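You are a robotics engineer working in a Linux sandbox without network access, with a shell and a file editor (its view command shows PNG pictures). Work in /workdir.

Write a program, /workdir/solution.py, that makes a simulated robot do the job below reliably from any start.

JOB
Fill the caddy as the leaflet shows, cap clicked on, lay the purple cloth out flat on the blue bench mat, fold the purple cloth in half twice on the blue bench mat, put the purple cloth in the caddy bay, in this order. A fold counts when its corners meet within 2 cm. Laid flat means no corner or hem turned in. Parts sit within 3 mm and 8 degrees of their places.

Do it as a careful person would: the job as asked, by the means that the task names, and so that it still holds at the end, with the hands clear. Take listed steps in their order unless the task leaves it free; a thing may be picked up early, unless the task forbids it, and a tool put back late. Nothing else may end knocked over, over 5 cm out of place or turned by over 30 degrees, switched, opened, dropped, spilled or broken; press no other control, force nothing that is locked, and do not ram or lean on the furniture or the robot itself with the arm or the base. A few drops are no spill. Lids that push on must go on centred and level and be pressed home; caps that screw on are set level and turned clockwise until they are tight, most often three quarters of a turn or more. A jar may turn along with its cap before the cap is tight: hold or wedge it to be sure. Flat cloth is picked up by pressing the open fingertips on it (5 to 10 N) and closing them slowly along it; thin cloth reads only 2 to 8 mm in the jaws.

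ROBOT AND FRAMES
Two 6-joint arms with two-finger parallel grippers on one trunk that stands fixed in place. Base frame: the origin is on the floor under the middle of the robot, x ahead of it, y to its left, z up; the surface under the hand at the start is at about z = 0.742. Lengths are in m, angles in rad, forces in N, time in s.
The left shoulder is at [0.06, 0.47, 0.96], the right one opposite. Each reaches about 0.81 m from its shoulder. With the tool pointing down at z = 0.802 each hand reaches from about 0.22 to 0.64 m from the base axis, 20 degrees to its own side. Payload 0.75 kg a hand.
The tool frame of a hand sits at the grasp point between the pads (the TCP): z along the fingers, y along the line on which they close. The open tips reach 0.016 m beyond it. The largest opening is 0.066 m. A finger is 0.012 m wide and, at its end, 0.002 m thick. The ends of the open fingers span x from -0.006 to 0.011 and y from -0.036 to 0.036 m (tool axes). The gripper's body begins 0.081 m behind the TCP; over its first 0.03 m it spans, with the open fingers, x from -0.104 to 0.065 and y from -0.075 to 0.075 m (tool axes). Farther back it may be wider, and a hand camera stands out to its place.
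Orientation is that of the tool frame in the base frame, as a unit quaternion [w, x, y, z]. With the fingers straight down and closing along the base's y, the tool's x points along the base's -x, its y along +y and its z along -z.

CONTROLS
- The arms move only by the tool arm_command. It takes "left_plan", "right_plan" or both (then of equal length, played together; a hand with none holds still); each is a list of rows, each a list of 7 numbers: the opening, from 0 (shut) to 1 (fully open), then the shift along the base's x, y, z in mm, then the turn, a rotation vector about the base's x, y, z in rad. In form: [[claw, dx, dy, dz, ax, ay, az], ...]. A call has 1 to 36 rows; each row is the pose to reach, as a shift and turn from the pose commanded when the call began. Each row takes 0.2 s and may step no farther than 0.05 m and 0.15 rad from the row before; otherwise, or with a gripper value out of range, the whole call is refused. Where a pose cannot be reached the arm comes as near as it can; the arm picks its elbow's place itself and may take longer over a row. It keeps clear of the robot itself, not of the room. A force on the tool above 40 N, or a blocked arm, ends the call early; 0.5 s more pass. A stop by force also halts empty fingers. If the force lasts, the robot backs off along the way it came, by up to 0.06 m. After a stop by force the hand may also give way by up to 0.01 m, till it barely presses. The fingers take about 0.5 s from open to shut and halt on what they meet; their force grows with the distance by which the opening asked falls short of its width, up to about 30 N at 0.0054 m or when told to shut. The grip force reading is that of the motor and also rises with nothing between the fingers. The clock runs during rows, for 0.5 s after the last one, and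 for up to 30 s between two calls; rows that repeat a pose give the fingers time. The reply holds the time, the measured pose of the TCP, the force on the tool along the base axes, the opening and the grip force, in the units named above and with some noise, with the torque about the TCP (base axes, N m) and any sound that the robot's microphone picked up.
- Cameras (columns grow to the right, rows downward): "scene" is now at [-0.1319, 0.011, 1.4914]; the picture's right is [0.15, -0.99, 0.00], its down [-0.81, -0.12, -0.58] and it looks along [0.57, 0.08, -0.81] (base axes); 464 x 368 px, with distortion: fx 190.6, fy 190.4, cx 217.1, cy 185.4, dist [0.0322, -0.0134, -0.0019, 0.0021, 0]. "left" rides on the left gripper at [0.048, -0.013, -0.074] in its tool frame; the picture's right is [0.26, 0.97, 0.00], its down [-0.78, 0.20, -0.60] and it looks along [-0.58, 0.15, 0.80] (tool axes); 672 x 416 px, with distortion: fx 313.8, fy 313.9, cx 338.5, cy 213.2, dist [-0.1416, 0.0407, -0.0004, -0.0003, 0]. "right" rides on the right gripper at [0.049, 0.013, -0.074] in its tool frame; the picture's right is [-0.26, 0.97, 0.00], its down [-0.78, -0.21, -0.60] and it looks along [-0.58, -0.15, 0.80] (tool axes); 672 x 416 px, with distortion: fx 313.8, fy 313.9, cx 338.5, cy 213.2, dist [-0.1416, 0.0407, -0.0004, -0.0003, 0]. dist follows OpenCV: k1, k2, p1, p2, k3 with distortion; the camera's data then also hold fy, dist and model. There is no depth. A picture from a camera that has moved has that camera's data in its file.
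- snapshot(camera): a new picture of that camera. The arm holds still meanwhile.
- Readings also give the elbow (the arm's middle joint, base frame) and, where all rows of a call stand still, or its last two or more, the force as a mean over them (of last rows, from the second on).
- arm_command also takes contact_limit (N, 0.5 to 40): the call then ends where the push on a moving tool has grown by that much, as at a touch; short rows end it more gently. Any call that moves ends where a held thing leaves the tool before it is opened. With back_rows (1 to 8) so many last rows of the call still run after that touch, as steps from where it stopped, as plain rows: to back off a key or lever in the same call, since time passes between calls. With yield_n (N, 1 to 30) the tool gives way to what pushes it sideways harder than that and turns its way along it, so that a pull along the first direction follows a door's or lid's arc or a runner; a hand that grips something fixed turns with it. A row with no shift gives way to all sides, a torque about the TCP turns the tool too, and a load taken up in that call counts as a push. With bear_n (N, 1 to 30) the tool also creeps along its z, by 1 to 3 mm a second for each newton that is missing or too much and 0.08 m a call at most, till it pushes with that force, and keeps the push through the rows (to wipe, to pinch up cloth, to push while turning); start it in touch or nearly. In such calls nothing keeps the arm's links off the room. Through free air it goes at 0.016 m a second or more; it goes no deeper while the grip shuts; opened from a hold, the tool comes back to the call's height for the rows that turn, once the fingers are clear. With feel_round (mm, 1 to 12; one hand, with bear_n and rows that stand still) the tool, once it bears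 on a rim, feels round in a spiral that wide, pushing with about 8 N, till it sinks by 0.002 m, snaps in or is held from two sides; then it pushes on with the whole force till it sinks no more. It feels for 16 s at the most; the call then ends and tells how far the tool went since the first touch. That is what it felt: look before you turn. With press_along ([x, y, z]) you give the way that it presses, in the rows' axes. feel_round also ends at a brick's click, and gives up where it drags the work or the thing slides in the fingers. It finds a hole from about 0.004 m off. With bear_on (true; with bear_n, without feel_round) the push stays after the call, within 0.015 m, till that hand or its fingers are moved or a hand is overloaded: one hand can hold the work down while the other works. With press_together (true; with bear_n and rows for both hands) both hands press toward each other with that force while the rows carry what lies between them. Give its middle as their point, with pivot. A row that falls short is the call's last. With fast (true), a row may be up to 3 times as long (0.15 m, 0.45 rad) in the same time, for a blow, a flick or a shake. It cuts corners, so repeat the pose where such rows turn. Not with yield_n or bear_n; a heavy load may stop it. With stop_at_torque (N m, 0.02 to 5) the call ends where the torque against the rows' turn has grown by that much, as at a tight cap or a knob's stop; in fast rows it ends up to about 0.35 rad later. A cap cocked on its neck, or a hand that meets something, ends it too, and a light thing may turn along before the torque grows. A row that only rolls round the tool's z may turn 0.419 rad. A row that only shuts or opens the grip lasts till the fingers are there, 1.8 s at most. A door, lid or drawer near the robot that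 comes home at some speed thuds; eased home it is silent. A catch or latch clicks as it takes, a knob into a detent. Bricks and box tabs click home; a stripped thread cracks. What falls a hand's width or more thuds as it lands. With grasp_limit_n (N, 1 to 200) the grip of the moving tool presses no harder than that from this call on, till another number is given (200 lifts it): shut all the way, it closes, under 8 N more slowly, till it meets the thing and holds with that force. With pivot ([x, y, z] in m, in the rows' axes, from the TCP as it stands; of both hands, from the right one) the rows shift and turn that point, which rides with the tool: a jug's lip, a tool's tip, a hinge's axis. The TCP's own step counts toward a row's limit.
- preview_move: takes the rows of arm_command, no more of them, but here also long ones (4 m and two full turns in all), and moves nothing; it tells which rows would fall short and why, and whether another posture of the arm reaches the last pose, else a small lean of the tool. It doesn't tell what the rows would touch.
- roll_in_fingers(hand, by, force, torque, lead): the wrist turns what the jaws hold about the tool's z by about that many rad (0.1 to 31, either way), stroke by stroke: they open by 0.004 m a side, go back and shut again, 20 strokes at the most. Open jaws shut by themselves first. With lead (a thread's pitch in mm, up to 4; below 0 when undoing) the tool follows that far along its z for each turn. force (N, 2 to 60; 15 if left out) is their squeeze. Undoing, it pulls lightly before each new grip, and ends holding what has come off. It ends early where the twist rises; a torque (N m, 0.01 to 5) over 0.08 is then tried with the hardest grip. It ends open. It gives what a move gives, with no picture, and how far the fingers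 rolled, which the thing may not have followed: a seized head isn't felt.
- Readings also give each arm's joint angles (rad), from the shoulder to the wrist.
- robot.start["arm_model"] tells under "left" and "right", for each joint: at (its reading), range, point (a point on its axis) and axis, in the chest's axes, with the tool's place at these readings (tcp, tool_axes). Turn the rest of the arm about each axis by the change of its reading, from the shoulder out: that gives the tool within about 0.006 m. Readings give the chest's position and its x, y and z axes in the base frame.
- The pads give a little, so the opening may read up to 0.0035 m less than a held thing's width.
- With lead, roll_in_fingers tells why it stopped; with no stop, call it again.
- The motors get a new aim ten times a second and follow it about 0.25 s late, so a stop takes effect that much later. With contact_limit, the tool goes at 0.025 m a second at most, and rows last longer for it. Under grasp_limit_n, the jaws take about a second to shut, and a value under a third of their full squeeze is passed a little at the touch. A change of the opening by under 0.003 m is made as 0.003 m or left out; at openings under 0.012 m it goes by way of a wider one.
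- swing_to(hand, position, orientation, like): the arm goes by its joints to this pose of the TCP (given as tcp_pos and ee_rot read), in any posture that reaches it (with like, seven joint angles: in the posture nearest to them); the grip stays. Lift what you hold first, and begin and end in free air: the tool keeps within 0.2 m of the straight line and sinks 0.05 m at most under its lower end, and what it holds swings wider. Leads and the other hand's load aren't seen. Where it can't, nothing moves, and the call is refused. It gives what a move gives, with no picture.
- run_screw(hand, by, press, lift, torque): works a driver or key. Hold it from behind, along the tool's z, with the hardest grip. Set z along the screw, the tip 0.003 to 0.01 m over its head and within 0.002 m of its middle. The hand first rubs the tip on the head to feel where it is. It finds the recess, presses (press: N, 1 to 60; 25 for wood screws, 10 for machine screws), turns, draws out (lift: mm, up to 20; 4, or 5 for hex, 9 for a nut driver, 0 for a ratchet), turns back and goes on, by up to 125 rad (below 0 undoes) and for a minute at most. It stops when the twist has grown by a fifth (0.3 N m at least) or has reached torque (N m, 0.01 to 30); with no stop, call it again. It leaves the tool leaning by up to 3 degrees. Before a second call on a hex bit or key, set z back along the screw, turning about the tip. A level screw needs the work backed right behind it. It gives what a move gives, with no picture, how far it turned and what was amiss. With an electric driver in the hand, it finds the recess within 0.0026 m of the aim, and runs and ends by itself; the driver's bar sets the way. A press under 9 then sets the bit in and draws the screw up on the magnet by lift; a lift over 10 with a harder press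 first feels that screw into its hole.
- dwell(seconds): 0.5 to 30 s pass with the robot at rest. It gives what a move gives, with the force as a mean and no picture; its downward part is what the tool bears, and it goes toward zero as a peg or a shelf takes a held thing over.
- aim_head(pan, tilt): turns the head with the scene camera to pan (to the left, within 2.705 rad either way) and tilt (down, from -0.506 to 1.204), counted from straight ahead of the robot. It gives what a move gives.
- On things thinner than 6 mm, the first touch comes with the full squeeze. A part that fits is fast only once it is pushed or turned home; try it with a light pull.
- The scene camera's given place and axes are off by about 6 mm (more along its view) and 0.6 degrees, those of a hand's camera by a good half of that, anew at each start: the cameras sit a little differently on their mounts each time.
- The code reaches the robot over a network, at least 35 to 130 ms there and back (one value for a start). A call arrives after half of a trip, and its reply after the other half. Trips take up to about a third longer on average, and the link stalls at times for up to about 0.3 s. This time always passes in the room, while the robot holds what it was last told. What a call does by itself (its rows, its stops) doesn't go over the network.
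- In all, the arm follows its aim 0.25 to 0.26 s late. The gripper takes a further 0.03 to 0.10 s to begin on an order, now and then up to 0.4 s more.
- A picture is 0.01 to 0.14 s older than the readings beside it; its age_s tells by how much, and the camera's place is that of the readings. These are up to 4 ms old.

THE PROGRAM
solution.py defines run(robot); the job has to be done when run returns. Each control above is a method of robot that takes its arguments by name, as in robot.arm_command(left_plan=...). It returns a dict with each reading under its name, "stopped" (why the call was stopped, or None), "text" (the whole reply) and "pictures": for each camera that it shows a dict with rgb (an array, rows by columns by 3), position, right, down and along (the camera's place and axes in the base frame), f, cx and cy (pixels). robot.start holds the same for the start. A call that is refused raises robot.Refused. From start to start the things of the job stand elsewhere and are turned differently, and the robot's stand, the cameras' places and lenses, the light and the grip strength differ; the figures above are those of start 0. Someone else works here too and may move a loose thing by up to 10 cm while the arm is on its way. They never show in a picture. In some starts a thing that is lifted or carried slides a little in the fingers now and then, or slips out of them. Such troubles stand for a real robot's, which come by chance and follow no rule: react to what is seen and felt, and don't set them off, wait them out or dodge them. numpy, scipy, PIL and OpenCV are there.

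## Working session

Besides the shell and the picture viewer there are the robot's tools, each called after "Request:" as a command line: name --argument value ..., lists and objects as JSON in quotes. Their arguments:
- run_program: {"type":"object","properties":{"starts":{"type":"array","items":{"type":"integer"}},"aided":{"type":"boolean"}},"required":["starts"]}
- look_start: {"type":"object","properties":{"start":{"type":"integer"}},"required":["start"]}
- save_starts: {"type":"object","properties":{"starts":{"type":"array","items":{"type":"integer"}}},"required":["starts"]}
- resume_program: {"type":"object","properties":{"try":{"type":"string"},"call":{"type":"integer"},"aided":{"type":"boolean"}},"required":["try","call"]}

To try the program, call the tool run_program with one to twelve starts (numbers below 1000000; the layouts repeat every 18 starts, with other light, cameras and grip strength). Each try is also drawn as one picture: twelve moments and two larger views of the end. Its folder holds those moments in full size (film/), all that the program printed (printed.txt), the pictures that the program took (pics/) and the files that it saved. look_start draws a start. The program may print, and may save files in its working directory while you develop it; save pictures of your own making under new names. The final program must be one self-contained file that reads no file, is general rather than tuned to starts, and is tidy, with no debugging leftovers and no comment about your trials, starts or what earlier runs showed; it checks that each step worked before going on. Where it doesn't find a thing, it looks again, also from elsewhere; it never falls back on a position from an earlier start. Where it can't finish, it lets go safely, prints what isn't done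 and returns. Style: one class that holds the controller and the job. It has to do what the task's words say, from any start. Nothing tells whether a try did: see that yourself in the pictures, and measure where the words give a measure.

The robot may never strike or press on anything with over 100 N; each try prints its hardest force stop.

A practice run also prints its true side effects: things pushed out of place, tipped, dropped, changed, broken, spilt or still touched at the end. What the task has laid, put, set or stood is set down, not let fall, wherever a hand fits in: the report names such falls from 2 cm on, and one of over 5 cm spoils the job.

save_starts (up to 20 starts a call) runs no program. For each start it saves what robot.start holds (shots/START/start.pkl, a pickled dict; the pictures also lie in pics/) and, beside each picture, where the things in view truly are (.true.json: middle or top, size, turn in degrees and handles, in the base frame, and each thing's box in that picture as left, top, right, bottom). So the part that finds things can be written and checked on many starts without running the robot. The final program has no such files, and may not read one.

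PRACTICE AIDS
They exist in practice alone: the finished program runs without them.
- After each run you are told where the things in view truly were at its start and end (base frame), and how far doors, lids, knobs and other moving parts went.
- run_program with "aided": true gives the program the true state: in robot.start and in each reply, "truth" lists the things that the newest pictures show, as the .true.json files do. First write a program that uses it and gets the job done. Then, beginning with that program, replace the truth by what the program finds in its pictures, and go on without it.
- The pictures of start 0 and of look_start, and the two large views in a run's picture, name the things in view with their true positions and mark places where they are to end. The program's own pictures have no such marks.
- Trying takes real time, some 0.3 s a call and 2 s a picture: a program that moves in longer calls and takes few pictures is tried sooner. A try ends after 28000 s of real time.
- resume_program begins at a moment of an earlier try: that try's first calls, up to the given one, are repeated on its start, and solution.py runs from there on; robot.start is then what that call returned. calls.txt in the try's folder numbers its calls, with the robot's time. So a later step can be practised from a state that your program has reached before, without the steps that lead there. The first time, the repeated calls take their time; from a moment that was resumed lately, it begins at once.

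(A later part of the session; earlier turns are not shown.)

View /workdir/pics/a.png

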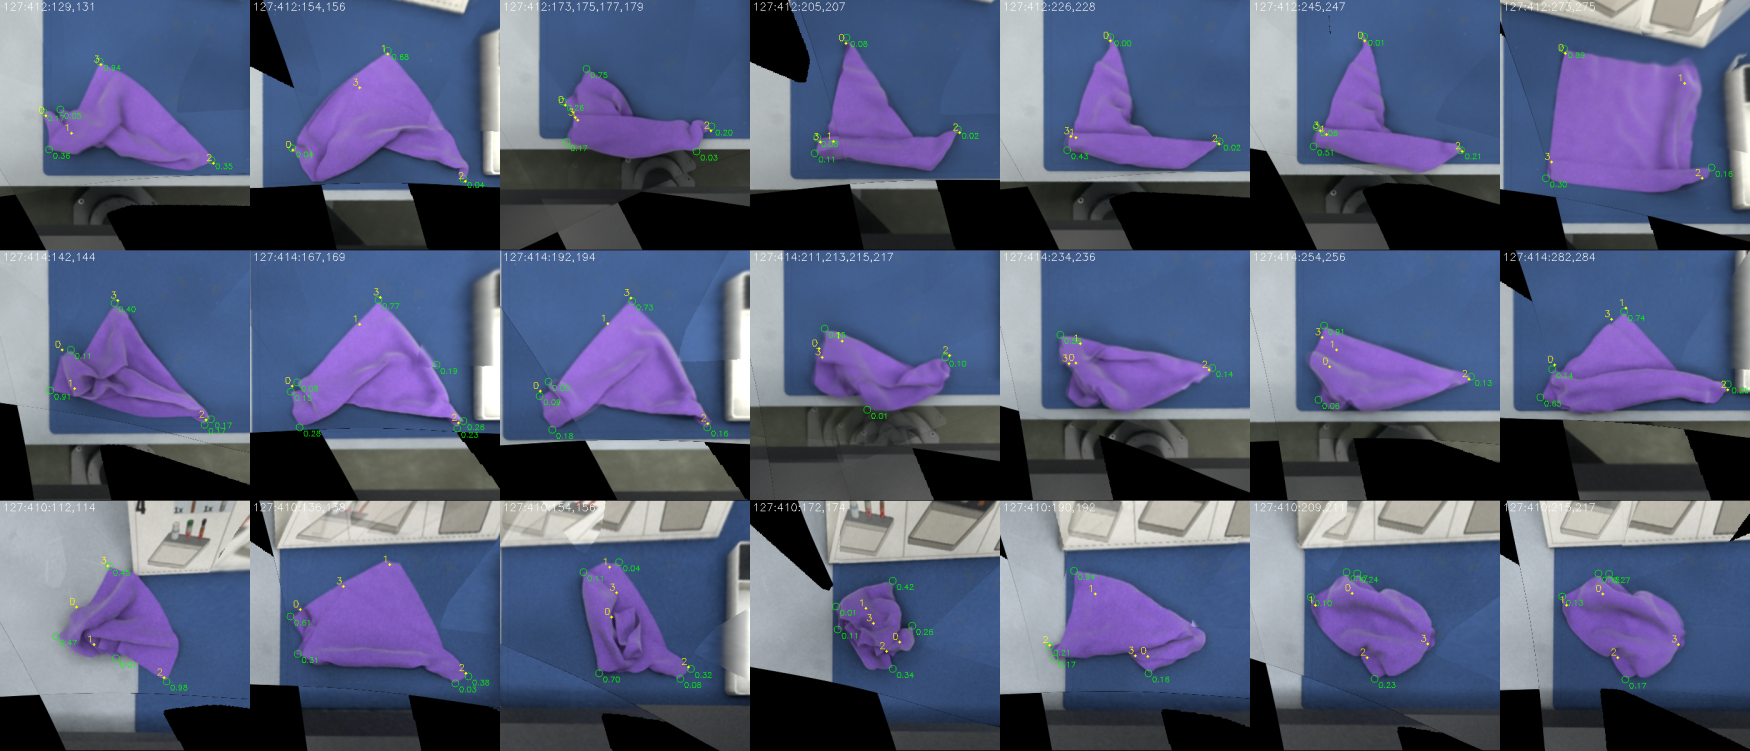

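```bash
cd /workdir; ls; wc -l src/*.py; cat src/90_job.py; cat src/85_stow.py
```

```text
__pycache__
dev
log.txt
old
pics
runs
shots
solution.py
src
start0
   298 src/10_geom.py
   279 src/20_vision.py
   102 src/30_cloth_vision.py
   341 src/40_robot.py
   415 src/50_parts.py
   240 src/60_cloth.py
   143 src/70_spread.py
   122 src/80_fold.py
    56 src/85_stow.py
    44 src/90_job.py
  2040 total

    # ------------------------------------------------------------ the job

    def put_cloth_away(self):
        """Lay the cloth flat, fold it twice and stow it; after a mishap, begin again with laying it flat."""
        for _ in range(3):
            corners = self.lay_flat()
            print('DONE flat',(np.linalg.norm(truec(self)-np.roll(truec(self),1,0),axis=1)*1000).round(),((truec(self)[:,2]-BENCH)*1000).round(),self.robot.truth['purple cloth'].get('lies_open'))
            try:
                near, along = self.folding_place()
                self.fold_once(corners, near, along)
                return self.stow(self.fold_again(near, along))
            except Trouble as trouble:
                print('TROUBLE',trouble)
                self.put_down()
        raise Trouble("the cloth could not be folded and stowed")

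    def withdraw(self):
        """Set down whatever the hands hold and take them clear."""
        if self.held:
            self.set_aside()
        self.put_down()
        for side in SIDES:
            self.park(side)

    def work(self):
        """Do the steps in their order; where one fails, let go and tell what is not done."""
        steps = [("finding the things", self.survey)]
        steps += [(f"putting the {name} in its place", partial(self.fit_in, name)) for name in ("bottle", "cap", "tube", "brush")]
        steps += [("finding the cloth", self.survey_left), ("laying flat, folding and stowing the cloth", self.put_cloth_away)]
        try:
            while steps:
                steps[0][1]()
                steps.pop(0)
        except (Trouble, self.robot.Refused) as trouble:
            print(f"Not done: {'; '.join(label for label, _ in steps)} ({trouble})")
        try:
            self.withdraw()
        except (Trouble, self.robot.Refused) as trouble:
            print(f"Not done: taking the hands clear ({trouble})")


def run(robot):
    CaddyJob(robot).work()

    # ------------------------------------------------------------ stowing

    def bay(self):
        """The frame of the middle of the caddy's bay."""
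        return self.landmark("caddy") @ frame((BAY_MIDDLE, 0, 0))

    def spine_touch(self, middle, inward, width):
        """A way to scoop up a width of an edge, with the jaws as square to it as the arm's reach allows."""
        for skew in sorted(np.linspace(-0.75, 0.75, 11), key=abs):
            gap, heading = width / np.cos(skew), heading_of(inward) + skew
            stroke = gap / 2 * bearing(heading)[:2]
            place = middle + (width - OVERHANG - 0.005 * abs(skew)) * inward - stroke
            for touch in self.touches("right", place, heading - np.pi / 2, stroke, gap, [0])[:1]:
                return touch, gap, skew
        raise Trouble("the packet cannot be reached")

    def take_packet(self, along):
        """Scoop up the packet at the middle of its spine; returns the way into the packet and the jaws' skew to that."""
        for width in (0.036, 0.042, 0.047):
            corners = self.find_packet(along)
            inward = leftward(unit(corners[2] - corners[1]))
            middle = corners[1:3].mean(0) + 0.004 * leftward(inward)
            touch, gap, skew = self.spine_touch(middle, inward, width)
            self.park("left")
            self.hover("right", touch, gap)
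            touch.place = touch.place + (self.edge_near("right", middle) - middle) @ inward * inward
            if self.scoop("right", touch, leftward(bearing(touch.heading)[:2])):
                return inward, skew
        raise Trouble("the packet does not come up")

    def towing(self, start, inward, skew):
        """The stations that tow the packet over the bay's left wall; the wrist turns as the packet trails behind it."""
        bay, tail, stations = self.bay(), start + 0.12 * inward, []
        stops = [start, *carry(bay, ((-0.014, 0.19, 0), (-0.004, -0.057, 0)))[:, :2]]
        for place in np.vstack([np.linspace(*ends, int(np.linalg.norm(ends[1] - ends[0]) / 0.03) + 2)[1:]
                                for ends in zip(stops, stops[1:])]):
            back = unit(tail - place)
            tail = place + 0.12 * back
            height = np.interp((place - bay[:2, 3]) @ bay[:2, 1], (-0.057, -0.03, 0.03, 0.08, 0.125, 0.2),
                               (0.024, 0.035, 0.055, 0.072, 0.072, 0.028))
            stations.append({"right": self.holds("right", above(place, height), heading_of(back) - np.pi / 2 + skew, 0.4 * back, 1)})
        return stations

    def stow(self, along):
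        """Tow the packet into the bay, so that its layers stay as they lie, and see that it lies within the walls."""
        inward, skew = self.take_packet(along)
        self.bring(self.plan(self.towing(self.tips("right")[:2], inward, skew)))
        self.cloth = self.bay()[:2, 3]
        self.release(["right"], 0.3)
        self.go("right", shifted(self.tool("right"), UP * 0.03 - 0.06 * self.tool("right")[:3, 2]), step=0.015)
        outline = self.find_cloth()
        beyond = outside(self.bay(), (BAY_HALF, BAY_HALF), outline.points)
        mism(self,f'stowed {beyond.max():.3f} {outline.area/CLOTH**2:.2f}'); uv(self,*self.bay()[:2,:2].T,self.bay()[:2,3])
        if np.mean(beyond > 0.008) > 0.08 or outline.area < 0.2 * CLOTH ** 2:
            raise Trouble("the cloth does not lie folded in the bay")
```

```bash
cd /workdir; cat src/80_fold.py src/70_spread.py
```

```text
    # ------------------------------------------------------------ folding

    def folding_place(self):
        """Where the cloth folded once suits both hands best: the near end of its open hem, and that hem's direction."""
        angle, x, y = (grid.ravel() for grid in np.meshgrid(
            np.arange(0.1, 1.3, 0.05), np.arange(0.2, 0.4, 0.005), np.arange(-0.2, 0.2, 0.005)))
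        along, across = np.c_[np.sin(angle), np.cos(angle)], np.c_[np.cos(angle), -np.sin(angle)]

        def spot(far, wide):
            return np.c_[x, y] + (far * along + wide * across) * CLOTH / 2

        def reach(side, far, wide):
            return np.linalg.norm(spot(far, wide) - self.arms[side].points[0][:2], axis=1)
        margins = [x - 0.245, 0.61 - reach("left", 0.1, 0.1), 0.69 - reach("left", 1.9, 0.95),
                   0.725 - reach("right", 1.85, 0.95), 0.67 - reach("right", 1.5, 0.85),
                   self.from_leaflet(spot(2, 1)) - 0.005, self.from_leaflet(spot(2.4, 0.5)),
                   np.linalg.norm(spot(0, 1.5) - self.parts["bottle"][:2, 3], axis=1) - 0.09]
        for far in (0, 1, 2):
            margins += [0.012 - outside(self.landmark("mat"), MAT_HALF, spot(far, wide)) for wide in (0, 1)]
            margins += [outside(self.landmark("caddy"), CADDY_HALF, spot(far / 2, 1)) - 0.025]
        best = np.argmin(np.exp(-np.array(margins) / 0.008).sum(0) + 0.5 * (angle - 0.9) ** 2)
        return spot(0, 0)[best], along[best]

    def aim_at_middle(self, side, touch, hem):
        """Go over a hem's middle and correct the touch by a close look at the hem and its ends."""
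        middle, along = hem.mean(0), unit(hem[1] - hem[0])
        self.hover(side, touch, height=0.075)
        outline = self.close_up(side, middle, 0.19)
        offsets = outline.points[outline.seen] - middle
        ends = [offsets[np.linalg.norm(offsets + middle - end, axis=1) < 0.04] @ along for end in hem]
        slide = (np.percentile(ends[0], 20) + np.percentile(ends[1], 80)) / 2 if min(map(len, ends)) > 25 else 0.0
        nearest = offsets[np.argmin(np.linalg.norm(offsets, axis=1))]
        print('ACT slide',round(slide*1000,1),[len(e) for e in ends])
        touch.pose = shifted(touch.pose, (*(nearest + (slide - nearest @ along) * along), 0))

    def fold_once(self, corners, near, along):
        """Lift the sheet by the middles of its side hems and lay it down doubled; the right hand keeps its hold."""
        hems = {"left": corners[:2], "right": corners[2:]}
        inward = {side: unit((hems[OTHER[side]] - hems[side]).sum(0)) for side in SIDES}
        touches = self.handiest({side: self.touches(side, hems[side].mean(0) + 0.014 * inward[side], heading_of(inward[side]), flips=[0])
                                 for side in SIDES})
        for side in SIDES:
            self.aim_at_middle(side, touches[side], hems[side])
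        half = np.linalg.norm(carry(touches["left"].pose, TIP) - carry(touches["right"].pose, TIP)) / 2
        across, centre, yaw, end_yaw = -leftward(along), corners.mean(0), heading_of(inward["left"]), heading_of(-along)
        end = near + CLOTH / 2 * along + (CLOTH / 2 - 0.012) * across
        stations = [self.between_hands(centre + share * (end - 0.185 * across - centre), 0.16 - 0.015 * share, yaw + share * (end_yaw - yaw), half)
                    for share in np.linspace(0, 1, 4)]
        stations += [self.between_hands(end - back * across, height, end_yaw, half, lead)
                     for back, height, lead in ((0.18, 0.135, 0), (0.11, 0.107, 0), (0.035, 0.04, -0.3), (0, 0.018, -0.3))]
        paths = self.plan(stations)
        self.pinch({side: touch.pose for side, touch in touches.items()})
        self.bring(paths)
        self.cloth = near + CLOTH / 2 * (along + across / 2)
        self.release(["left"])
        self.lift(["left"])

    def open_corner(self, outline, place, along, across):
        """The outermost corner of the layers near a place, whose hems run from it in these two directions."""
        points = outline.points[outline.seen & (np.linalg.norm(outline.points - place, axis=1) < 0.045)]
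        if len(points) < 12:
            raise Trouble("a corner of the folded cloth is not in its place")
        return sum(direction * np.percentile(points @ direction, 8) for direction in (along, across))

    def take_corners(self, near, along):
        """Scoop up both layers at their near corner; where the lower one stays, set the upper one back from it and try again."""
        across, heading = -leftward(along), heading_of(along)
        bite = INSET * across + (PINCH / 2 - OVERHANG) * along
        ways = self.handiest({"left": self.touches("left", near + bite, heading - np.pi / 2, PINCH / 2 * along),
                              "right": self.holds("right", self.tips("right"), heading - 0.3, -0.6 * across, 80)})
        self.bring({"right": [ways["right"].pose]})
        for _ in range(4):
            self.hover("left", ways["left"])
            outline = self.close_up("left", near + INSET * across)
            edge = outline.points[outline.seen & (np.linalg.norm(outline.points - near - INSET * across, axis=1) < 0.03)]
            near = near + along * np.percentile((edge - near) @ along, 10)
            ways["left"].place = near + bite
            patch = lattice(above(near + (INSET - 0.03) * across, 0.002), (*(0.03 * along), 0), (*(0.03 * across), 0), spacing=0.002)
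            if self.scoop_layers("left", ways["left"], along, patch, 0.032):
                return
        raise Trouble("the lower layer's corner does not come up")

    def fold_again(self, near, along):
        """Carry the near end of the doubled cloth over to its far end: its crease in the right hand, its corners in the left."""
        across, crease, views = -leftward(along), self.tips("right")[:2], []
        for corner in (near + CLOTH * along, near):
            self.travel("left", self.viewpoint("left", ring(corner, 0.06), np.arange(-1.2, 1.3, 0.4)), grip=1.0)
            views.append(self.look("left"))
        outline = cloth_outline(views)
        if outline is None:
            raise Trouble("the folded cloth is not to be seen")
        near, far = self.open_corner(outline, near, along, across), self.open_corner(outline, near + CLOTH * along, -along, across)
        length, along = np.linalg.norm(far - near), unit(far - near)
        across, heading = -leftward(along), heading_of(along)
        mism(self,f'half {length:.3f} {(crease[:2]-near)@across:.3f} {outline.area/CLOTH**2:.2f}')
        self.take_corners(near, along)
        start = self.tips("left")[:2]

        def over(*steps):
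            ends = far + INSET * across - 0.032 * along, crease + along * ((far - crease) @ along - 0.023)
            return self.plan([{
                "left": self.holds("left", above(start + share * (ends[0] - start), height), heading - np.pi / 2,
                                   0.3 * across - 0.64 * max(2 * share - 1, -0.2) * along),
                "right": self.holds("right", above(crease + share * (ends[1] - crease), height + 0.006),
                                    heading - np.pi * min(share + 0.04, 1), -0.45 * across, 80)} for share, height in steps])
        self.bring(over((0.3, 0.085), (0.5, 0.10), (0.7, 0.08), (0.9, 0.04), (1, 0.018)))
        self.cloth = far + CLOTH / 4 * (across - along)
        self.release(SIDES, 0.3)
        self.move({side: [shifted(self.tool(side), UP * 0.02 - 0.04 * self.tool(side)[:3, 2])] for side in SIDES}, step=0.015)
        return along

    def find_packet(self, along):
        """The corners of the twice folded cloth, anticlockwise from its open one."""
        outline = self.find_cloth()
        corners = quadrangle(outline, heading_of(along))
        sides = np.linalg.norm(corners - np.roll(corners, 1, 0), axis=1)
        mism(self,'packet'); uv(self,along,-leftward(along),corners[0])
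        print('ACT packet',(sides*1000).round(),(cKDTree(outline.points).query(corners)[0]*1000).round())
        if np.abs(sides - CLOTH / 2 - 0.004).max() > 0.02 or outside(self.landmark("mat"), MAT_HALF, corners).max() > 0.035:
            raise Trouble("the cloth is not neatly folded")
        return corners

    # ------------------------------------------------------------ laying the cloth flat

    def sheet_place(self):
        """Where the middle of the flat cloth's near hem belongs."""
        x, y = self.belief[self.slots["mat"]][:2]
        return np.array([x - MAT_HALF[0] + 0.004, np.clip(0, y + 0.09, y + 0.175)])

    def lay_flat(self):
        """Work the cloth until it lies flat on the mat; return its corners."""
        curl = 0.009
        for attempt in range(1, 25):
            try:
                outline = self.find_cloth()
                corners = quadrangle(outline)
                if outline.area>0.8*CLOTH**2: print('ACT true',(np.linalg.norm(truec(self)-np.roll(truec(self),1,0),axis=1)*1000).round().astype(int),((truec(self)[:,2]-BENCH)*1000).round().astype(int))
                if outline.area > 0.92 * CLOTH ** 2:
                    if lies_flat(outline, corners, curl) and outside(self.landmark("mat"), MAT_HALF, corners).max() < 0.006:
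                        return corners
                    curl = min(curl + 0.005, 0.02)
                stuck = attempt % 5 == 0 and outline.area < 0.6 * CLOTH ** 2
                if stuck or not self.hang_out(outline):
                    self.drag_out(outline)
            except Trouble as trouble:
                print('TROUBLE',trouble)
                self.put_down()
        raise Trouble("the cloth does not lie flat on the mat")

    def freshness(self, corner):
        """Less for a corner each time that taking it has left it where it was."""
        return 0.4 ** sum(np.linalg.norm(corner.point - point) < 0.012 for point in self.spent)

    def corner_touches(self, side, corner, hem, flips=(0, 1)):
        """The ways to pinch a corner with the fingers closing along one of its hems, or nearly so."""
        along = corner.hems[hem]
        across = leftward(along) * np.sign(cross(along, corner.inward))
        for twist in (0, 0.3, -0.3):
            place = corner.point + (PINCH / 2 + 0.008) * along + (BITE + abs(twist) * PINCH / 2) * across
            found = self.touches(side, place, heading_of(across) + twist, flips=flips)
            if found:
                break
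        return found

    def aim_at_corner(self, side, touch, corner, hem):
        """Go over a corner and correct the touch's pose by a close look."""
        self.spent.append(corner.point)
        self.hover(side, touch)
        for seen in cloth_corners(self.close_up(side, corner.point)):
            if np.linalg.norm(seen.point - corner.point) < 0.022 and seen.inward @ corner.inward > 0.85:
                return min(self.corner_touches(side, seen, hem, [touch.flip]), default=touch,
                           key=lambda other: abs(other.lean - touch.lean)).pose
        return touch.pose

    def drag_out(self, outline):
        """Pinch a corner and drag the cloth by it to where both hands reach, which draws its hems straight."""
        side, hem = ("left", 1) if outline.centre[1] > -0.1 else ("right", 0)
        sign = SIGNS[side]
        goal = np.array([0.285, -0.045 * sign])

        def promise(corner):
            leading = unit(corner.point - outline.centre) @ unit(goal - outline.centre)
            shadow = np.roll(outline.shadow, 12 - corner.index)[:25].mean()
            return self.freshness(corner) * (0.1 + corner.score) * np.exp(2 * leading - 3 * shadow)
        for corner in sorted(cloth_corners(outline), key=promise, reverse=True):
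            for touch in self.corner_touches(side, corner, hem)[:1]:
                self.park(OTHER[side])
                report(self,'DRAG',[corner])
                self.pinch({side: self.aim_at_corner(side, touch, corner, hem)})
                heading = touch.heading + np.clip((1.1 * sign - touch.heading + np.pi) % (2 * np.pi) - np.pi, -1, 1)
                end = self.handiest({side: self.touches(side, goal, heading, flips=[touch.flip])})[side].pose
                detour = [shifted(end, (0.06, 0.26 * sign, 0.25))] * int(np.linalg.norm(corner.point - goal) < 0.12)
                self.bring({side: [shifted(self.tool(side), UP * 0.015), *detour, shifted(end, UP * 0.025)]}, 0.02)
                self.cloth = goal + (0.06, 0.14 * sign)
                self.unpinch({side: end}, 0.03 * bearing(heading - sign * np.pi / 2), 0)
                return True
        raise Trouble("no corner of the cloth can be reached")

    def unpinch(self, poses, shift, spread):
        """Set pinched cloth down, spread the hands and open the fingers along it as they shift, so that the ridge lies flat."""
        shares = np.r_[0, 0, np.linspace(0.1, 1, 10)]
        spreads = np.outer(np.linspace(0.6, 1, 12), (0, spread, 0))
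        self.press({side: tilted(pose, 0.045 * np.sign(pose[:3, 1] @ shift)) for side, pose in poses.items()}, 4)
        print('ACT tilt',[round(float(self.tool(side)[2,1]*np.sign(pose[:3,1]@shift)),3) for side,pose in poses.items()],[rel(self,side,[int(np.argmin(np.linalg.norm(truec(self)-self.tips(side),axis=1)))],unit(shift[:2]))[0] for side in poses if self.robot.snapshot(camera=side)])
        self.bear({side: np.c_[np.outer(shares, shift) + SIGNS[side] * spreads, 0 * spreads] for side in poses},
                  dict.fromkeys(poses, shares * PINCH / OPENING), 4)
        self.lift(poses)

    def hang_out(self, outline):
        """Take both ends of a hem, let the cloth hang and lay it down again; False if no hem can be taken."""
        spread = outline.area > 0.65 * CLOTH ** 2

        def promise(hem):
            just_held = np.linalg.norm((hem.ends[0].point + hem.ends[1].point) / 2 - self.last_hem) < 0.07
            return hem.score * np.prod([self.freshness(end) for end in hem.ends]) * (0.1 if just_held else 1 + 0.5 * abs(hem.along[1]))
        for hem in sorted((hem for hem in cloth_hems(outline) if promise(hem) > (0.02 if spread else 0.1)), key=promise, reverse=True):
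            inwards = hem.along @ (0.3, -1) > 0
            ends = dict(zip(SIDES, (0, 1) if inwards else (1, 0)))
            laying, shift = self.laying(inwards), np.array([-0.058 if inwards else 0.058, 0, 0])
            try:
                touches = self.handiest({side: self.corner_touches(side, hem.ends[end], 1 - end, [0]) for side, end in ends.items()})
                lifting = self.plan([*self.lifting(touches["left"].place, touches["right"].place), laying[0]])
                laying = self.plan(laying[1:])
                landings = self.handiest({side: self.touches(side, carry(laying[side][-1], TIP)[:2], -SIGNS[side] * np.pi / 2,
                                                             shift[:2], flips=[0]) for side in SIDES})
            except Trouble:
                print('ACT skip')
                continue
            report(self,f'HANG {"in" if inwards else "out"} {promise(hem):.2f}',hem.ends)
            self.pinch({side: self.aim_at_corner(side, touches[side], hem.ends[ends[side]], 1 - ends[side]) for side in SIDES[::-1]})
            self.bring(lifting, 0.025, free=False)
            self.take_reading(self.robot.dwell(seconds=1.5))
            self.bring(laying, 0.012, free=False)
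            self.last_hem = (self.tips("left") + self.tips("right"))[:2] / 2
            self.cloth = self.last_hem - 1.5 * shift[:2]
            self.unpinch({side: landing.pose for side, landing in landings.items()}, shift, 0.009)
            self.spent = []
            return True
        return False

    def lifting(self, left, right):
        """The stations on the way up with a hem that is taken at two places."""
        yaw = (heading_of(right - left) + 1.5 * np.pi) % (2 * np.pi) - 1.5 * np.pi
        centre, start, goal = (left + right) / 2, np.linalg.norm(right - left) / 2, self.sheet_place() + (0.17, 0)
        return [self.between_hands(centre + share * (goal - centre), 0.08 + 0.12 * share, yaw - share * (yaw + np.pi / 2),
                                   start + share * (max(start, 0.125) - start)) for share in (0.2, 0.6, 1)]

    def laying(self, inwards):
        """The stations that set a hanging cloth's lower hem on the mat, lay the cloth down from there and draw it taut."""
        edge, y = self.sheet_place()
        for far in np.arange(max(edge + 0.345, 0.58), 0.5, -0.005):
            if self.from_leaflet(np.outer((-0.5, 0, 0.5), (0, CLOTH)) + (far, y)).min() > 0.005:
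                break
        start, end = (far + 0.015, max(far - 0.275, edge + 0.093, 0.3)) if inwards else (0.185, min(far, 0.58) - 0.083)
        print('ACT lay',round(start,3),round(end,3))
        way = np.sign(end - start)
        steps = ((start, 0.30), (start + 0.008 * way, 0.265), (start + 0.115 * way, 0.17), (end - 0.035 * way, 0.08),
                 (end + 0.008 * way, 0.05), (end, 0.018))
        return [self.between_hands(np.array([x, y]), height, -np.pi / 2, CLOTH / 2 - BITE + 0.002, np.clip(3 * (x - 0.48), 0, 0.3))
                for x, height in steps]

    def from_leaflet(self, places):
        """How far places lie from the leaflet's foot."""
        return outside(self.leaflet @ frame((LEAFLET_FOOT / 2, 0, 0)), (LEAFLET_FOOT / 2, LEAFLET_HALF), places)
```

```bash
cd /workdir; cat src/60_cloth.py src/30_cloth_vision.py
```

```text
    # ------------------------------------------------------------ seeing the cloth

    def survey_left(self):
        """Learn how the left arm truly stands."""
        mat = self.landmark("mat")
        sights = [(carry(mat, (-0.22, 0.3, 0)), (-0.6, -0.3)), (carry(mat, (-0.02, 0.3, 0)), (0.3, 0.6)),
                  (carry(mat, (-0.15, -0.05, 0)), (0.2, 0.5)), (self.landmark("caddy")[:3, 3], (-0.4, 0, 0.4))]
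        self.park("right")
        self.calibrate("left", [self.viewpoint("left", ring(point, 0.1), swings) for point, swings in sights])

    def viewpoint(self, side, points, swings):
        """The pose from which the hand's camera sees most of these points on the bench, and steeply."""
        arm, points = self.arms[side], np.c_[points, np.full(len(points), BENCH)]
        lens = self.make_view(side, arm.first_picture)
        clear = cv2.erode(finger_mask(lens, arm.mount, OPENING, 4), np.ones((21, 21), np.uint8), borderValue=0)
        centre, options = (points.min(0) + points.max(0)) / 2, []
        for swing, lean, rise, height in product(swings, np.arange(-0.3, 0.85, 0.1), (0.1, 0.3), (0.27, 0.33, 0.39)):
            camera = tool_pose((0, 0, 0), self.heading(side, centre) + swing, lean) @ arm.mount
            ray = camera[:3, :3] @ (0, -rise, 1)
            camera = frame(centre + ray * height / ray[2], camera[:3, :3])
            past_trunk = points[:, 0] + (camera[0, 3] - points[:, 0]) * (TRUNK_TOP - BENCH) / height > TRUNK_FRONT + 0.015
            shown = sample(clear, project(lens, points, camera)) * past_trunk
            options.append((shown.mean() - 0.4 * np.linalg.norm(ray[:2] / ray[2]), camera @ np.linalg.inv(arm.mount)))
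        obstacles = self.obstacles(arm=OTHER[side])
        for _, pose in sorted(options, key=lambda option: -option[0]):
            if self.reaches(side, pose) and self.clearance(obstacles, hand_points(OPENING), [pose]) > 0.025:
                return pose
        raise Trouble("there is no way to look at the cloth")

    def view_cloth(self, side, centre):
        """Take pictures of the cloth from above until its whole outline is seen."""
        views, wanted = [], ring(centre, 0.16)
        self.park(OTHER[side])
        for swings in ((-0.7, -0.4), (0.4, 0.7), *[np.arange(-1.2, 1.3, 0.4)] * 2):
            self.travel(side, self.viewpoint(side, wanted, swings), grip=1.0)
            views.append(self.look(side))
            outline = cloth_outline(views)
            if outline is None or (len(views) > 1 and outline.seen.mean() > 0.99):
                break
            unseen = outline.points[~outline.seen]
            wanted = np.vstack([outline.points[::8 if len(views) == 1 else 40], unseen, unseen + 0.03 * unit(unseen - outline.centre)])
        seen_cloth(self, views, outline)
        return outline

    def find_cloth(self):
        """The cloth's outline: looked for where it was last, then with the head, then all over the bench."""
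        for place in (self.cloth, None, (0.35, 0.0), (0.4, 0.3), (0.4, -0.3)):
            if place is None:
                for side in SIDES:
                    self.park(side)
                glimpse = cloth_outline([self.snapshot("scene")], cell=0.003)
                place = glimpse and glimpse.centre
            outline = None if place is None else self.view_cloth("left" if place[1] > -0.12 else "right", np.array(place))
            if outline:
                self.cloth = outline.centre
                return outline
        raise Trouble("the cloth is nowhere to be seen")

    def close_up(self, side, place, reach=0.12):
        """The cloth's outline round a place, from close by and as the arm's readings place it."""
        view = self.look(side)
        view.pose = self.tool(side) @ self.arms[side].mount
        outline = cloth_outline([view], place - reach, place + reach, 0.001)
        if outline is None or np.linalg.norm(outline.points[outline.seen] - place, axis=1).min(initial=1) > 0.025:
            raise Trouble("the cloth is not where it was")
        return outline

    def edge_near(self, side, place):
        """The point of the cloth's edge that is nearest to a place."""
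        outline = self.close_up(side, place)
        points = outline.points[outline.seen]
        return points[np.argmin(np.linalg.norm(points - place, axis=1))]

    # ------------------------------------------------------------ handling the cloth

    def tips(self, side):
        return carry(self.tool(side), TIP)

    def touches(self, side, place, heading, stroke=(0, 0), gap=PINCH, flips=(0, 1)):
        """The ways to set the fingertips on a place, closing across a heading, and draw them along; the handiest first."""
        obstacles, points, found = self.obstacles(), hand_points(gap), []
        for flip, lean in product(flips, np.arange(-0.6, 0.65, 0.1)):
            pose = hold_pose(above(place, 0.002), heading, flip, lean)
            way = [shifted(pose, lift) for lift in (UP * 0.07, UP * 0.004, (*stroke, 0.004), (*stroke, 0.07))]
            room = self.clearance(obstacles, points, way, 0.035) if self.reaches(side, *way) else 0
            if room > 0.003:
                cost = abs(lean - 0.1 * (-1) ** flip) + 0.15 * abs(posture(self.arms[side], pose)[5]) + 2 * ramp(room, 0.011, 0.003)
                found.append(SimpleNamespace(pose=pose, place=place, heading=heading, flip=flip, lean=lean, cost=cost))
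        return sorted(found, key=lambda touch: touch.cost)

    def holds(self, side, point, heading, aim, count=40):
        """The ways to hold cloth at a point, first those where the fingers slant most nearly by a level vector."""
        obstacles, points, found = self.obstacles(), hand_points(0.01), []
        wanted = np.arcsin([bearing(heading)[:2] @ aim, cross(bearing(heading), aim)])
        for cost, lean, tilt in sorted((np.abs(slant - wanted) @ (1, 1.5), *slant)
                                       for slant in product(np.arange(-0.7, 0.75, 0.1), repeat=2)):
            pose = hold_pose(point, heading, self.arms[side].flip, lean, tilt)
            if self.reaches(side, pose) and self.clearance(obstacles, points, [shifted(pose, UP * 0.01)]) > 0.012:
                found.append(SimpleNamespace(pose=pose, cost=cost))
                if len(found) == count:
                    break
        return found

    @staticmethod
    def handiest(options):
        """The handiest of each hand's ways that leave room between the hands."""
        points = hand_points(PINCH)
        for ways in sorted(product(*options.values()), key=lambda ways: sum(way.cost for way in ways)):
            hands = [carry(way.pose, points) for way in ways]
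            if len(hands) == 1 or cKDTree(hands[0]).query(hands[1], distance_upper_bound=HAND_ROOM)[0].min() > HAND_ROOM:
                return dict(zip(options, ways))
        raise Trouble("the hands cannot get there")

    def between_hands(self, centre, height, yaw, half, lead=0.0):
        """The ways to hold cloth taut along a yaw, from left to right, with the fingers slanting to its left by lead."""
        along = bearing(yaw)[:2]
        return {side: self.holds(side, above(centre - sign * half * along, height), yaw + (sign < 0) * np.pi,
                                 0.15 * sign * along + lead * leftward(along)) for side, sign in zip(SIDES, (1, -1))}

    def plan(self, stations):
        """Each hand's path through stations, from the ways to be at each."""
        stations = [self.handiest(options) for options in stations]
        return {side: [station[side].pose for station in stations] for side in stations[0]}

    def bring(self, paths, step=0.015, free=True):
        """Carry the cloth along paths, going on after a harmless stop, and check that the fingers still hold it."""
        for _ in range(3):
            done = self.move(paths, step, free=free)
            if min(self.gap(side) for side in paths) < 0.0008 or "force" in (self.reading["stopped"] or ""):
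                break
            misses = np.max([[np.linalg.norm((self.tool(side) - pose)[:3, 3]) for pose in path] for side, path in paths.items()], 0)
            if done or misses[-1] < 0.015:
                return
            paths = {side: path[min(np.argmin(misses) + 1, len(path) - 1):] for side, path in paths.items()}
        raise Trouble("the cloth was not carried all the way")

    def hover(self, side, touch, gap=PINCH, height=0.06):
        self.arms[side].flip = touch.flip
        self.travel(side, shifted(touch.pose, UP * height), grip=gap / OPENING)

    def bear(self, changes, grips=None, force=6, **options):
        """Keep the fingertips pressed down through rows of shifts and turns about them."""
        commands = {}
        for side, rows in changes.items():
            arm = self.arms[side]
            tips = chain(arm, arm.command)[0] @ frame(TIP)
            commands[side] = [joint_angles(arm, nudge(tips, row) @ frame(-TIP), arm.command)[0] for row in rows]
        return self.send(commands, grips, bear_n=force, press_along=[0, 0, -1], **options)

    def press(self, poses, force=6):
        """Set the fingertips down and press them on the cloth, each pair as level as its pose asks."""
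        self.move({side: [shifted(pose, UP * 0.015)] for side, pose in poses.items()}, step=0.015)
        self.move({side: [shifted(pose, UP * -0.007)] for side, pose in poses.items()}, step=0.006, free=False)
        print('     down',[((self.tool(side)-pose)[:3,3]*1000).round(1) for side,pose in poses.items()])
        if max(np.linalg.norm((self.tool(side) - pose)[:3, 3]) for side, pose in poses.items()) > 0.02:
            raise Trouble("the fingers did not get down to the cloth")
        self.bear({side: np.zeros((4, 6)) for side in poses}, force=force)
        for _ in range(3):
            errors = {side: self.tool(side)[2, 1] - pose[2, 1] for side, pose in poses.items() if self.gap(side) > 0.02}
            turns = {side: np.cross(UP, self.tool(side)[:3, 1]) * (error + 0.004 * np.sign(error))
                     for side, error in errors.items() if abs(error) > 0.007}
            if turns:
                self.bear({side: [np.r_[0, 0, 0, change]] * 3 for side, change in turns.items()}, force=force)

    def lift(self, sides, height=0.07):
        self.move({side: [shifted(self.tool(side), UP * height)] for side in sides}, step=0.015)

    def pinch(self, poses):
        """Press the open fingertips on the cloth, close them slowly along it and lift it; an empty hand tries again, tilted."""
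        for force, tilt in ((6, 0), (8, 0.035), (8, -0.035)):
            if tilt:
                self.move({side: [shifted(pose, UP * 0.03)] for side, pose in poses.items()}, grips=dict.fromkeys(poses, PINCH / OPENING))
            self.press({side: tilted(pose, tilt) for side, pose in poses.items()}, force)
            for _ in range(4):
                gaps = {side: self.gap(side) for side in poses}
                count = int(max(gaps.values()) / 0.0045) + 1
                grips = {side: np.r_[np.linspace(gap / OPENING, 0, count + 1)[1:], 0] for side, gap in gaps.items()}
                if self.bear({side: np.zeros((count + 1, 6)) for side in poses}, grips, force):
                    break
            self.lift(poses, 0.03)
            print('    pinched',[self.gap(side) for side in poses])
            poses = {side: pose for side, pose in poses.items() if self.gap(side) < 0.001}
            if not poses:
                return
        raise Trouble("the pinch took no cloth")

    def scoop(self, side, touch, inward):
        """Pin the cloth with one fingertip, sweep its edge up against that with the other, and lift it; False if none is held."""
        tilt = 0.06 * np.sign(cross(bearing(touch.heading), inward))
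        self.press({side: hold_pose(above(touch.place, 0.003), touch.heading, touch.flip, touch.lean, tilt)}, 7)
        inward = np.r_[inward, 0]

        def pin():
            return self.tips(side) @ inward + self.gap(side) / 2
        anchor, lead = pin(), 0.010
        for _ in range(12):
            gap = self.gap(side)
            gaps = gap - np.array([0, 1, 1, 1]) * (0.007 if gap > 0.0195 else gap)
            shifts = lead + (gap - gaps[-1]) * np.array([0, 0.4, 0.5, 0.5])
            done = self.bear({side: np.outer(shifts, np.r_[inward, 0, 0, 0])}, {side: gaps / OPENING}, 7)
            slip = anchor - pin()
            print('     pin',round(-slip*1000,1),self.gap(side))
            lead = slip * (1.2 if slip > 0 else 0.7) + 0.010 * (not done)
            if done and gaps[-1] == 0 and (self.reading[side + "_finger_force"] > 17 or self.gap(side) < 0.0005):
                break
        self.go(side, shifted(self.tool(side), UP * 0.025 + inward * 0.008), step=0.015)
        print('    pinched scoop',self.gap(side))
        return self.gap(side) >= 0.001

    def scoop_layers(self, side, touch, inward, patch, setback):
        """Scoop up all layers at an edge; if one stays on a patch of the mat, set the others down farther in and say False."""
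        if not self.scoop(side, touch, inward):
            return False
        self.bring({side: [shifted(self.tool(side), (*(0.025 * inward), 0.025))]})
        view = self.look(side)
        pixels = project(view, patch, self.tool(side) @ self.arms[side].mount)
        shown = sample(view.clear, pixels)
        stayed = shown @ sample(view.maps["purple"], pixels) / (shown.sum() + 1)
        print('ACT stayed',round(stayed,2),round(shown.mean(),2),self.gap(side),rel(self,side,range(4),inward))
        if stayed > 0.15:
            self.go(side, shifted(self.tool(side), above(touch.place + setback * inward, 0.008) - self.tips(side)), step=0.015)
            self.release([side])
            self.lift([side], 0.04)
        return stayed <= 0.15

    def release(self, sides, opening=0.45):
        self.send({side: [self.arms[side].command] * 4 for side in sides}, dict.fromkeys(sides, np.arange(1, 5) / 4 * opening))

    def put_down(self):
        """Lower any cloth that the hands hold, clear of the trunk, let go of it and rise."""
        holding = [side for side in SIDES if 0.0008 < self.gap(side) < 0.016]
        if holding:
            x, _, z = np.min([self.tips(side) for side in holding], 0)
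            shift = (np.clip(0.33 - x, 0, max(z - BENCH - 0.035, 0)), 0, min(BENCH + 0.035 - z, 0))
            self.move({side: [shifted(self.tool(side), shift)] for side in holding}, step=0.02, contact_limit=15)
            self.release(holding)
        low = [side for side in SIDES if self.tips(side)[2] < BENCH + 0.06]
        if low:
            self.lift(low)


def cloth_outline(views, low=(0.08, -0.6), high=(0.76, 0.7), cell=0.0015):
    """The cloth's outline on the bench, anticlockwise in even steps, and where the pictures confirm it."""
    grid = ground_grid(low, high, cell, BENCH + 0.002)
    cloth, bare = 0.0, 0.0
    for view in views:
        pixels = project(view, grid)
        weight = sample(view.clear, pixels) * (0.3 / np.linalg.norm(grid - view.pose[:3, 3], axis=-1)) ** 3
        purple = sample(view.maps["purple"], pixels)
        cloth = cloth + weight * purple
        bare = bare + weight * (1 - purple) * sample(np.maximum(view.maps["mat"], view.maps["light"]), pixels)
    mask = (cloth > 1.2 * bare + 0.01).astype(np.uint8)
    contours = cv2.findContours(cv2.morphologyEx(mask, cv2.MORPH_OPEN, np.ones((3, 3), np.uint8)),
                                cv2.RETR_EXTERNAL, cv2.CHAIN_APPROX_NONE)[0]
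    contour = max(contours, key=cv2.contourArea, default=None)
    if contour is None or cv2.contourArea(contour) * cell ** 2 < 0.001:
        return None
    points = gaussian_filter1d(contour[:, 0, ::-1] * cell + low, 1.0, axis=0, mode="wrap")
    lengths = np.r_[0, np.cumsum(np.linalg.norm(np.roll(points, -1, 0) - points, axis=1))]
    points = np.transpose([np.interp(np.arange(0, lengths[-1], STITCH), lengths[:-1], values, period=lengths[-1])
                           for values in points.T])
    along = unit(np.roll(points, -2, 0) - np.roll(points, 2, 0))
    outward = np.c_[along[:, 1], -along[:, 0]]
    seen = sample(bare.astype(np.float32), ((points + 0.005 * outward - low) / cell)[:, ::-1]) > 0.01
    return SimpleNamespace(points=points + cell / 2 * outward, seen=seen, shadow=shadow_beside(views, points, outward),
                           area=cv2.contourArea(contour) * cell ** 2,
                           centre=np.argwhere(cv2.drawContours(0 * mask, [contour], 0, 1, -1)).mean(0) * cell + low)


def shadow_beside(views, points, outward):
    """How much darker the bench is just outside an outline: little by a thin hem, more by a thick fold."""
    probes = points[:, None] + outward[:, None] * np.array([0.005, 0.008, 0.021, 0.026])[:, None]
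    pixels = [project(view, np.dstack([probes, np.full(probes.shape[:2], BENCH)])) for view in views]
    shown = np.array([(sample(view.clear, at).min(1) > 0.99) & (np.ptp(sample(view.maps["mat"], at)[:, 1:], axis=1) < 0.4)
                      for view, at in zip(views, pixels)])
    drops = np.array([np.log(sample(view.rgb, at).sum(-1) + 20) @ (-0.5, -0.5, 0.5, 0.5) for view, at in zip(views, pixels)])
    return np.sum(np.clip(drops, -0.1, 0.4) * shown, 0) / np.maximum(shown.sum(0), 1)


def cloth_corners(outline):
    """The points of an outline that may be corners, best first, each with its hems' directions and straight lengths."""
    points, count = outline.points, len(outline.points)
    ahead, behind = unit(np.roll(points, -6, 0) - points), unit(np.roll(points, 6, 0) - points)
    bend = np.pi - np.arctan2(cross(ahead, behind), np.sum(ahead * behind, 1)) % (2 * np.pi)
    corners = []
    for index in np.flatnonzero((bend > 0.8) & (bend == maximum_filter1d(bend, 11, mode="wrap"))):
        hems, runs, anchors = [], [], []
        for way in (1, -1):
            stretch = points[(index + way * np.arange(2, count // 2)) % count]
            seen = np.cumprod(outline.seen[(index + way * np.arange(2, count // 2)) % count])
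            run = 6
            while run < seen.sum() and np.abs(cross(stretch[:run] - stretch[0], unit(stretch[run] - stretch[0]))).max() < 0.0025:
                run += 1
            near = stretch[:min(run - 1, 20)]
            direction = np.linalg.svd(near - near.mean(0))[2][0]
            hems.append(direction * np.sign(direction @ (near[-1] - near[0])))
            runs.append((run + 2) * STITCH * seen[5])
            anchors.append(near.mean(0))
        angle = np.arctan2(cross(*hems), hems[0] @ hems[1])
        if not 0.35 < angle < 2.3:
            continue
        point = anchors[0] + hems[0] * cross(anchors[1] - anchors[0], hems[1]) / cross(*hems)
        blunt = np.linalg.norm(point - points[index])
        score = (np.exp(-((angle - 1.48) / 0.3) ** 2 / 2) * ramp(blunt, 0.012, 0.003)
                 * np.prod(0.3 + 0.7 * ramp(np.array(runs), 0.015, 0.06)))
        corners.append(SimpleNamespace(point=point if blunt < 0.005 else points[index], index=index, hems=np.array(hems),
                                       runs=np.array(runs), angle=angle, score=score, inward=unit(hems[0] + hems[1])))
    return sorted(corners, key=lambda corner: -corner.score)

def cloth_hems(outline):
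    """Pairs of corners, anticlockwise, that may be the ends of one hem, best first."""
    hems, count = [], len(outline.points)
    for first, second in permutations(cloth_corners(outline), 2):
        stretch = (first.index + np.arange((second.index - first.index) % count)) % count
        length, along = np.linalg.norm(second.point - first.point), unit(second.point - first.point)
        bow = np.abs(cross(outline.points[stretch] - first.point, along)).max()
        score = ((first.score * second.score) ** 0.25 * ramp(length, 0.15, 0.27) * ramp(length, 0.33, 0.3)
                 * ramp(bow, 0.11, 0.03) * np.exp(-10 * max(outline.shadow[stretch].mean(), 0)))
        hems.append(SimpleNamespace(ends=(first, second), length=length, along=along, bow=bow, score=score))
    return sorted(hems, key=lambda hem: -hem.score)


def quadrangle(outline, heading=0.0):
    """The corners of the four straight sides that fit an outline best, anticlockwise from the far left one along a heading."""
    yaw = heading + (np.radians(cv2.minAreaRect(outline.points.astype(np.float32))[2] + 45) - heading) % (np.pi / 2) - np.pi / 4
    tips = np.argmax(outline.points @ bearing(yaw + np.pi / 4 + np.arange(4) * np.pi / 2)[:, :2].T, 0)
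    lines = []
    for start, end in zip(tips, np.roll(tips, -1)):
        side = np.roll(outline.points, -start, 0)[:(end - start) % len(outline.points) + 1]
        lines.append(cv2.fitLine(side.astype(np.float32), cv2.DIST_L1, 0, 1e-5, 1e-4).reshape(2, 2).astype(float))
    return np.array([anchor + along * cross(last_anchor - anchor, last) / (cross(along, last) + 1e-9)
                     for (along, anchor), (last, last_anchor) in zip(lines, np.roll(lines, 1, 0))])


def lies_flat(outline, corners, curl):
    """Whether an outline is the cloth's full square, with no corner or hem turned in."""
    sides = np.linalg.norm(corners - np.roll(corners, 1, 0), axis=1)
    blunt = cKDTree(outline.points).query(corners)[0]
    print('FLAT?',(sides*1000).round(),(blunt*1000).round())
    return outline.area > 0.96 * CLOTH ** 2 and outline.seen.mean() > 0.9 and sides.min() > CLOTH - 0.012 and blunt.max() < curl
```

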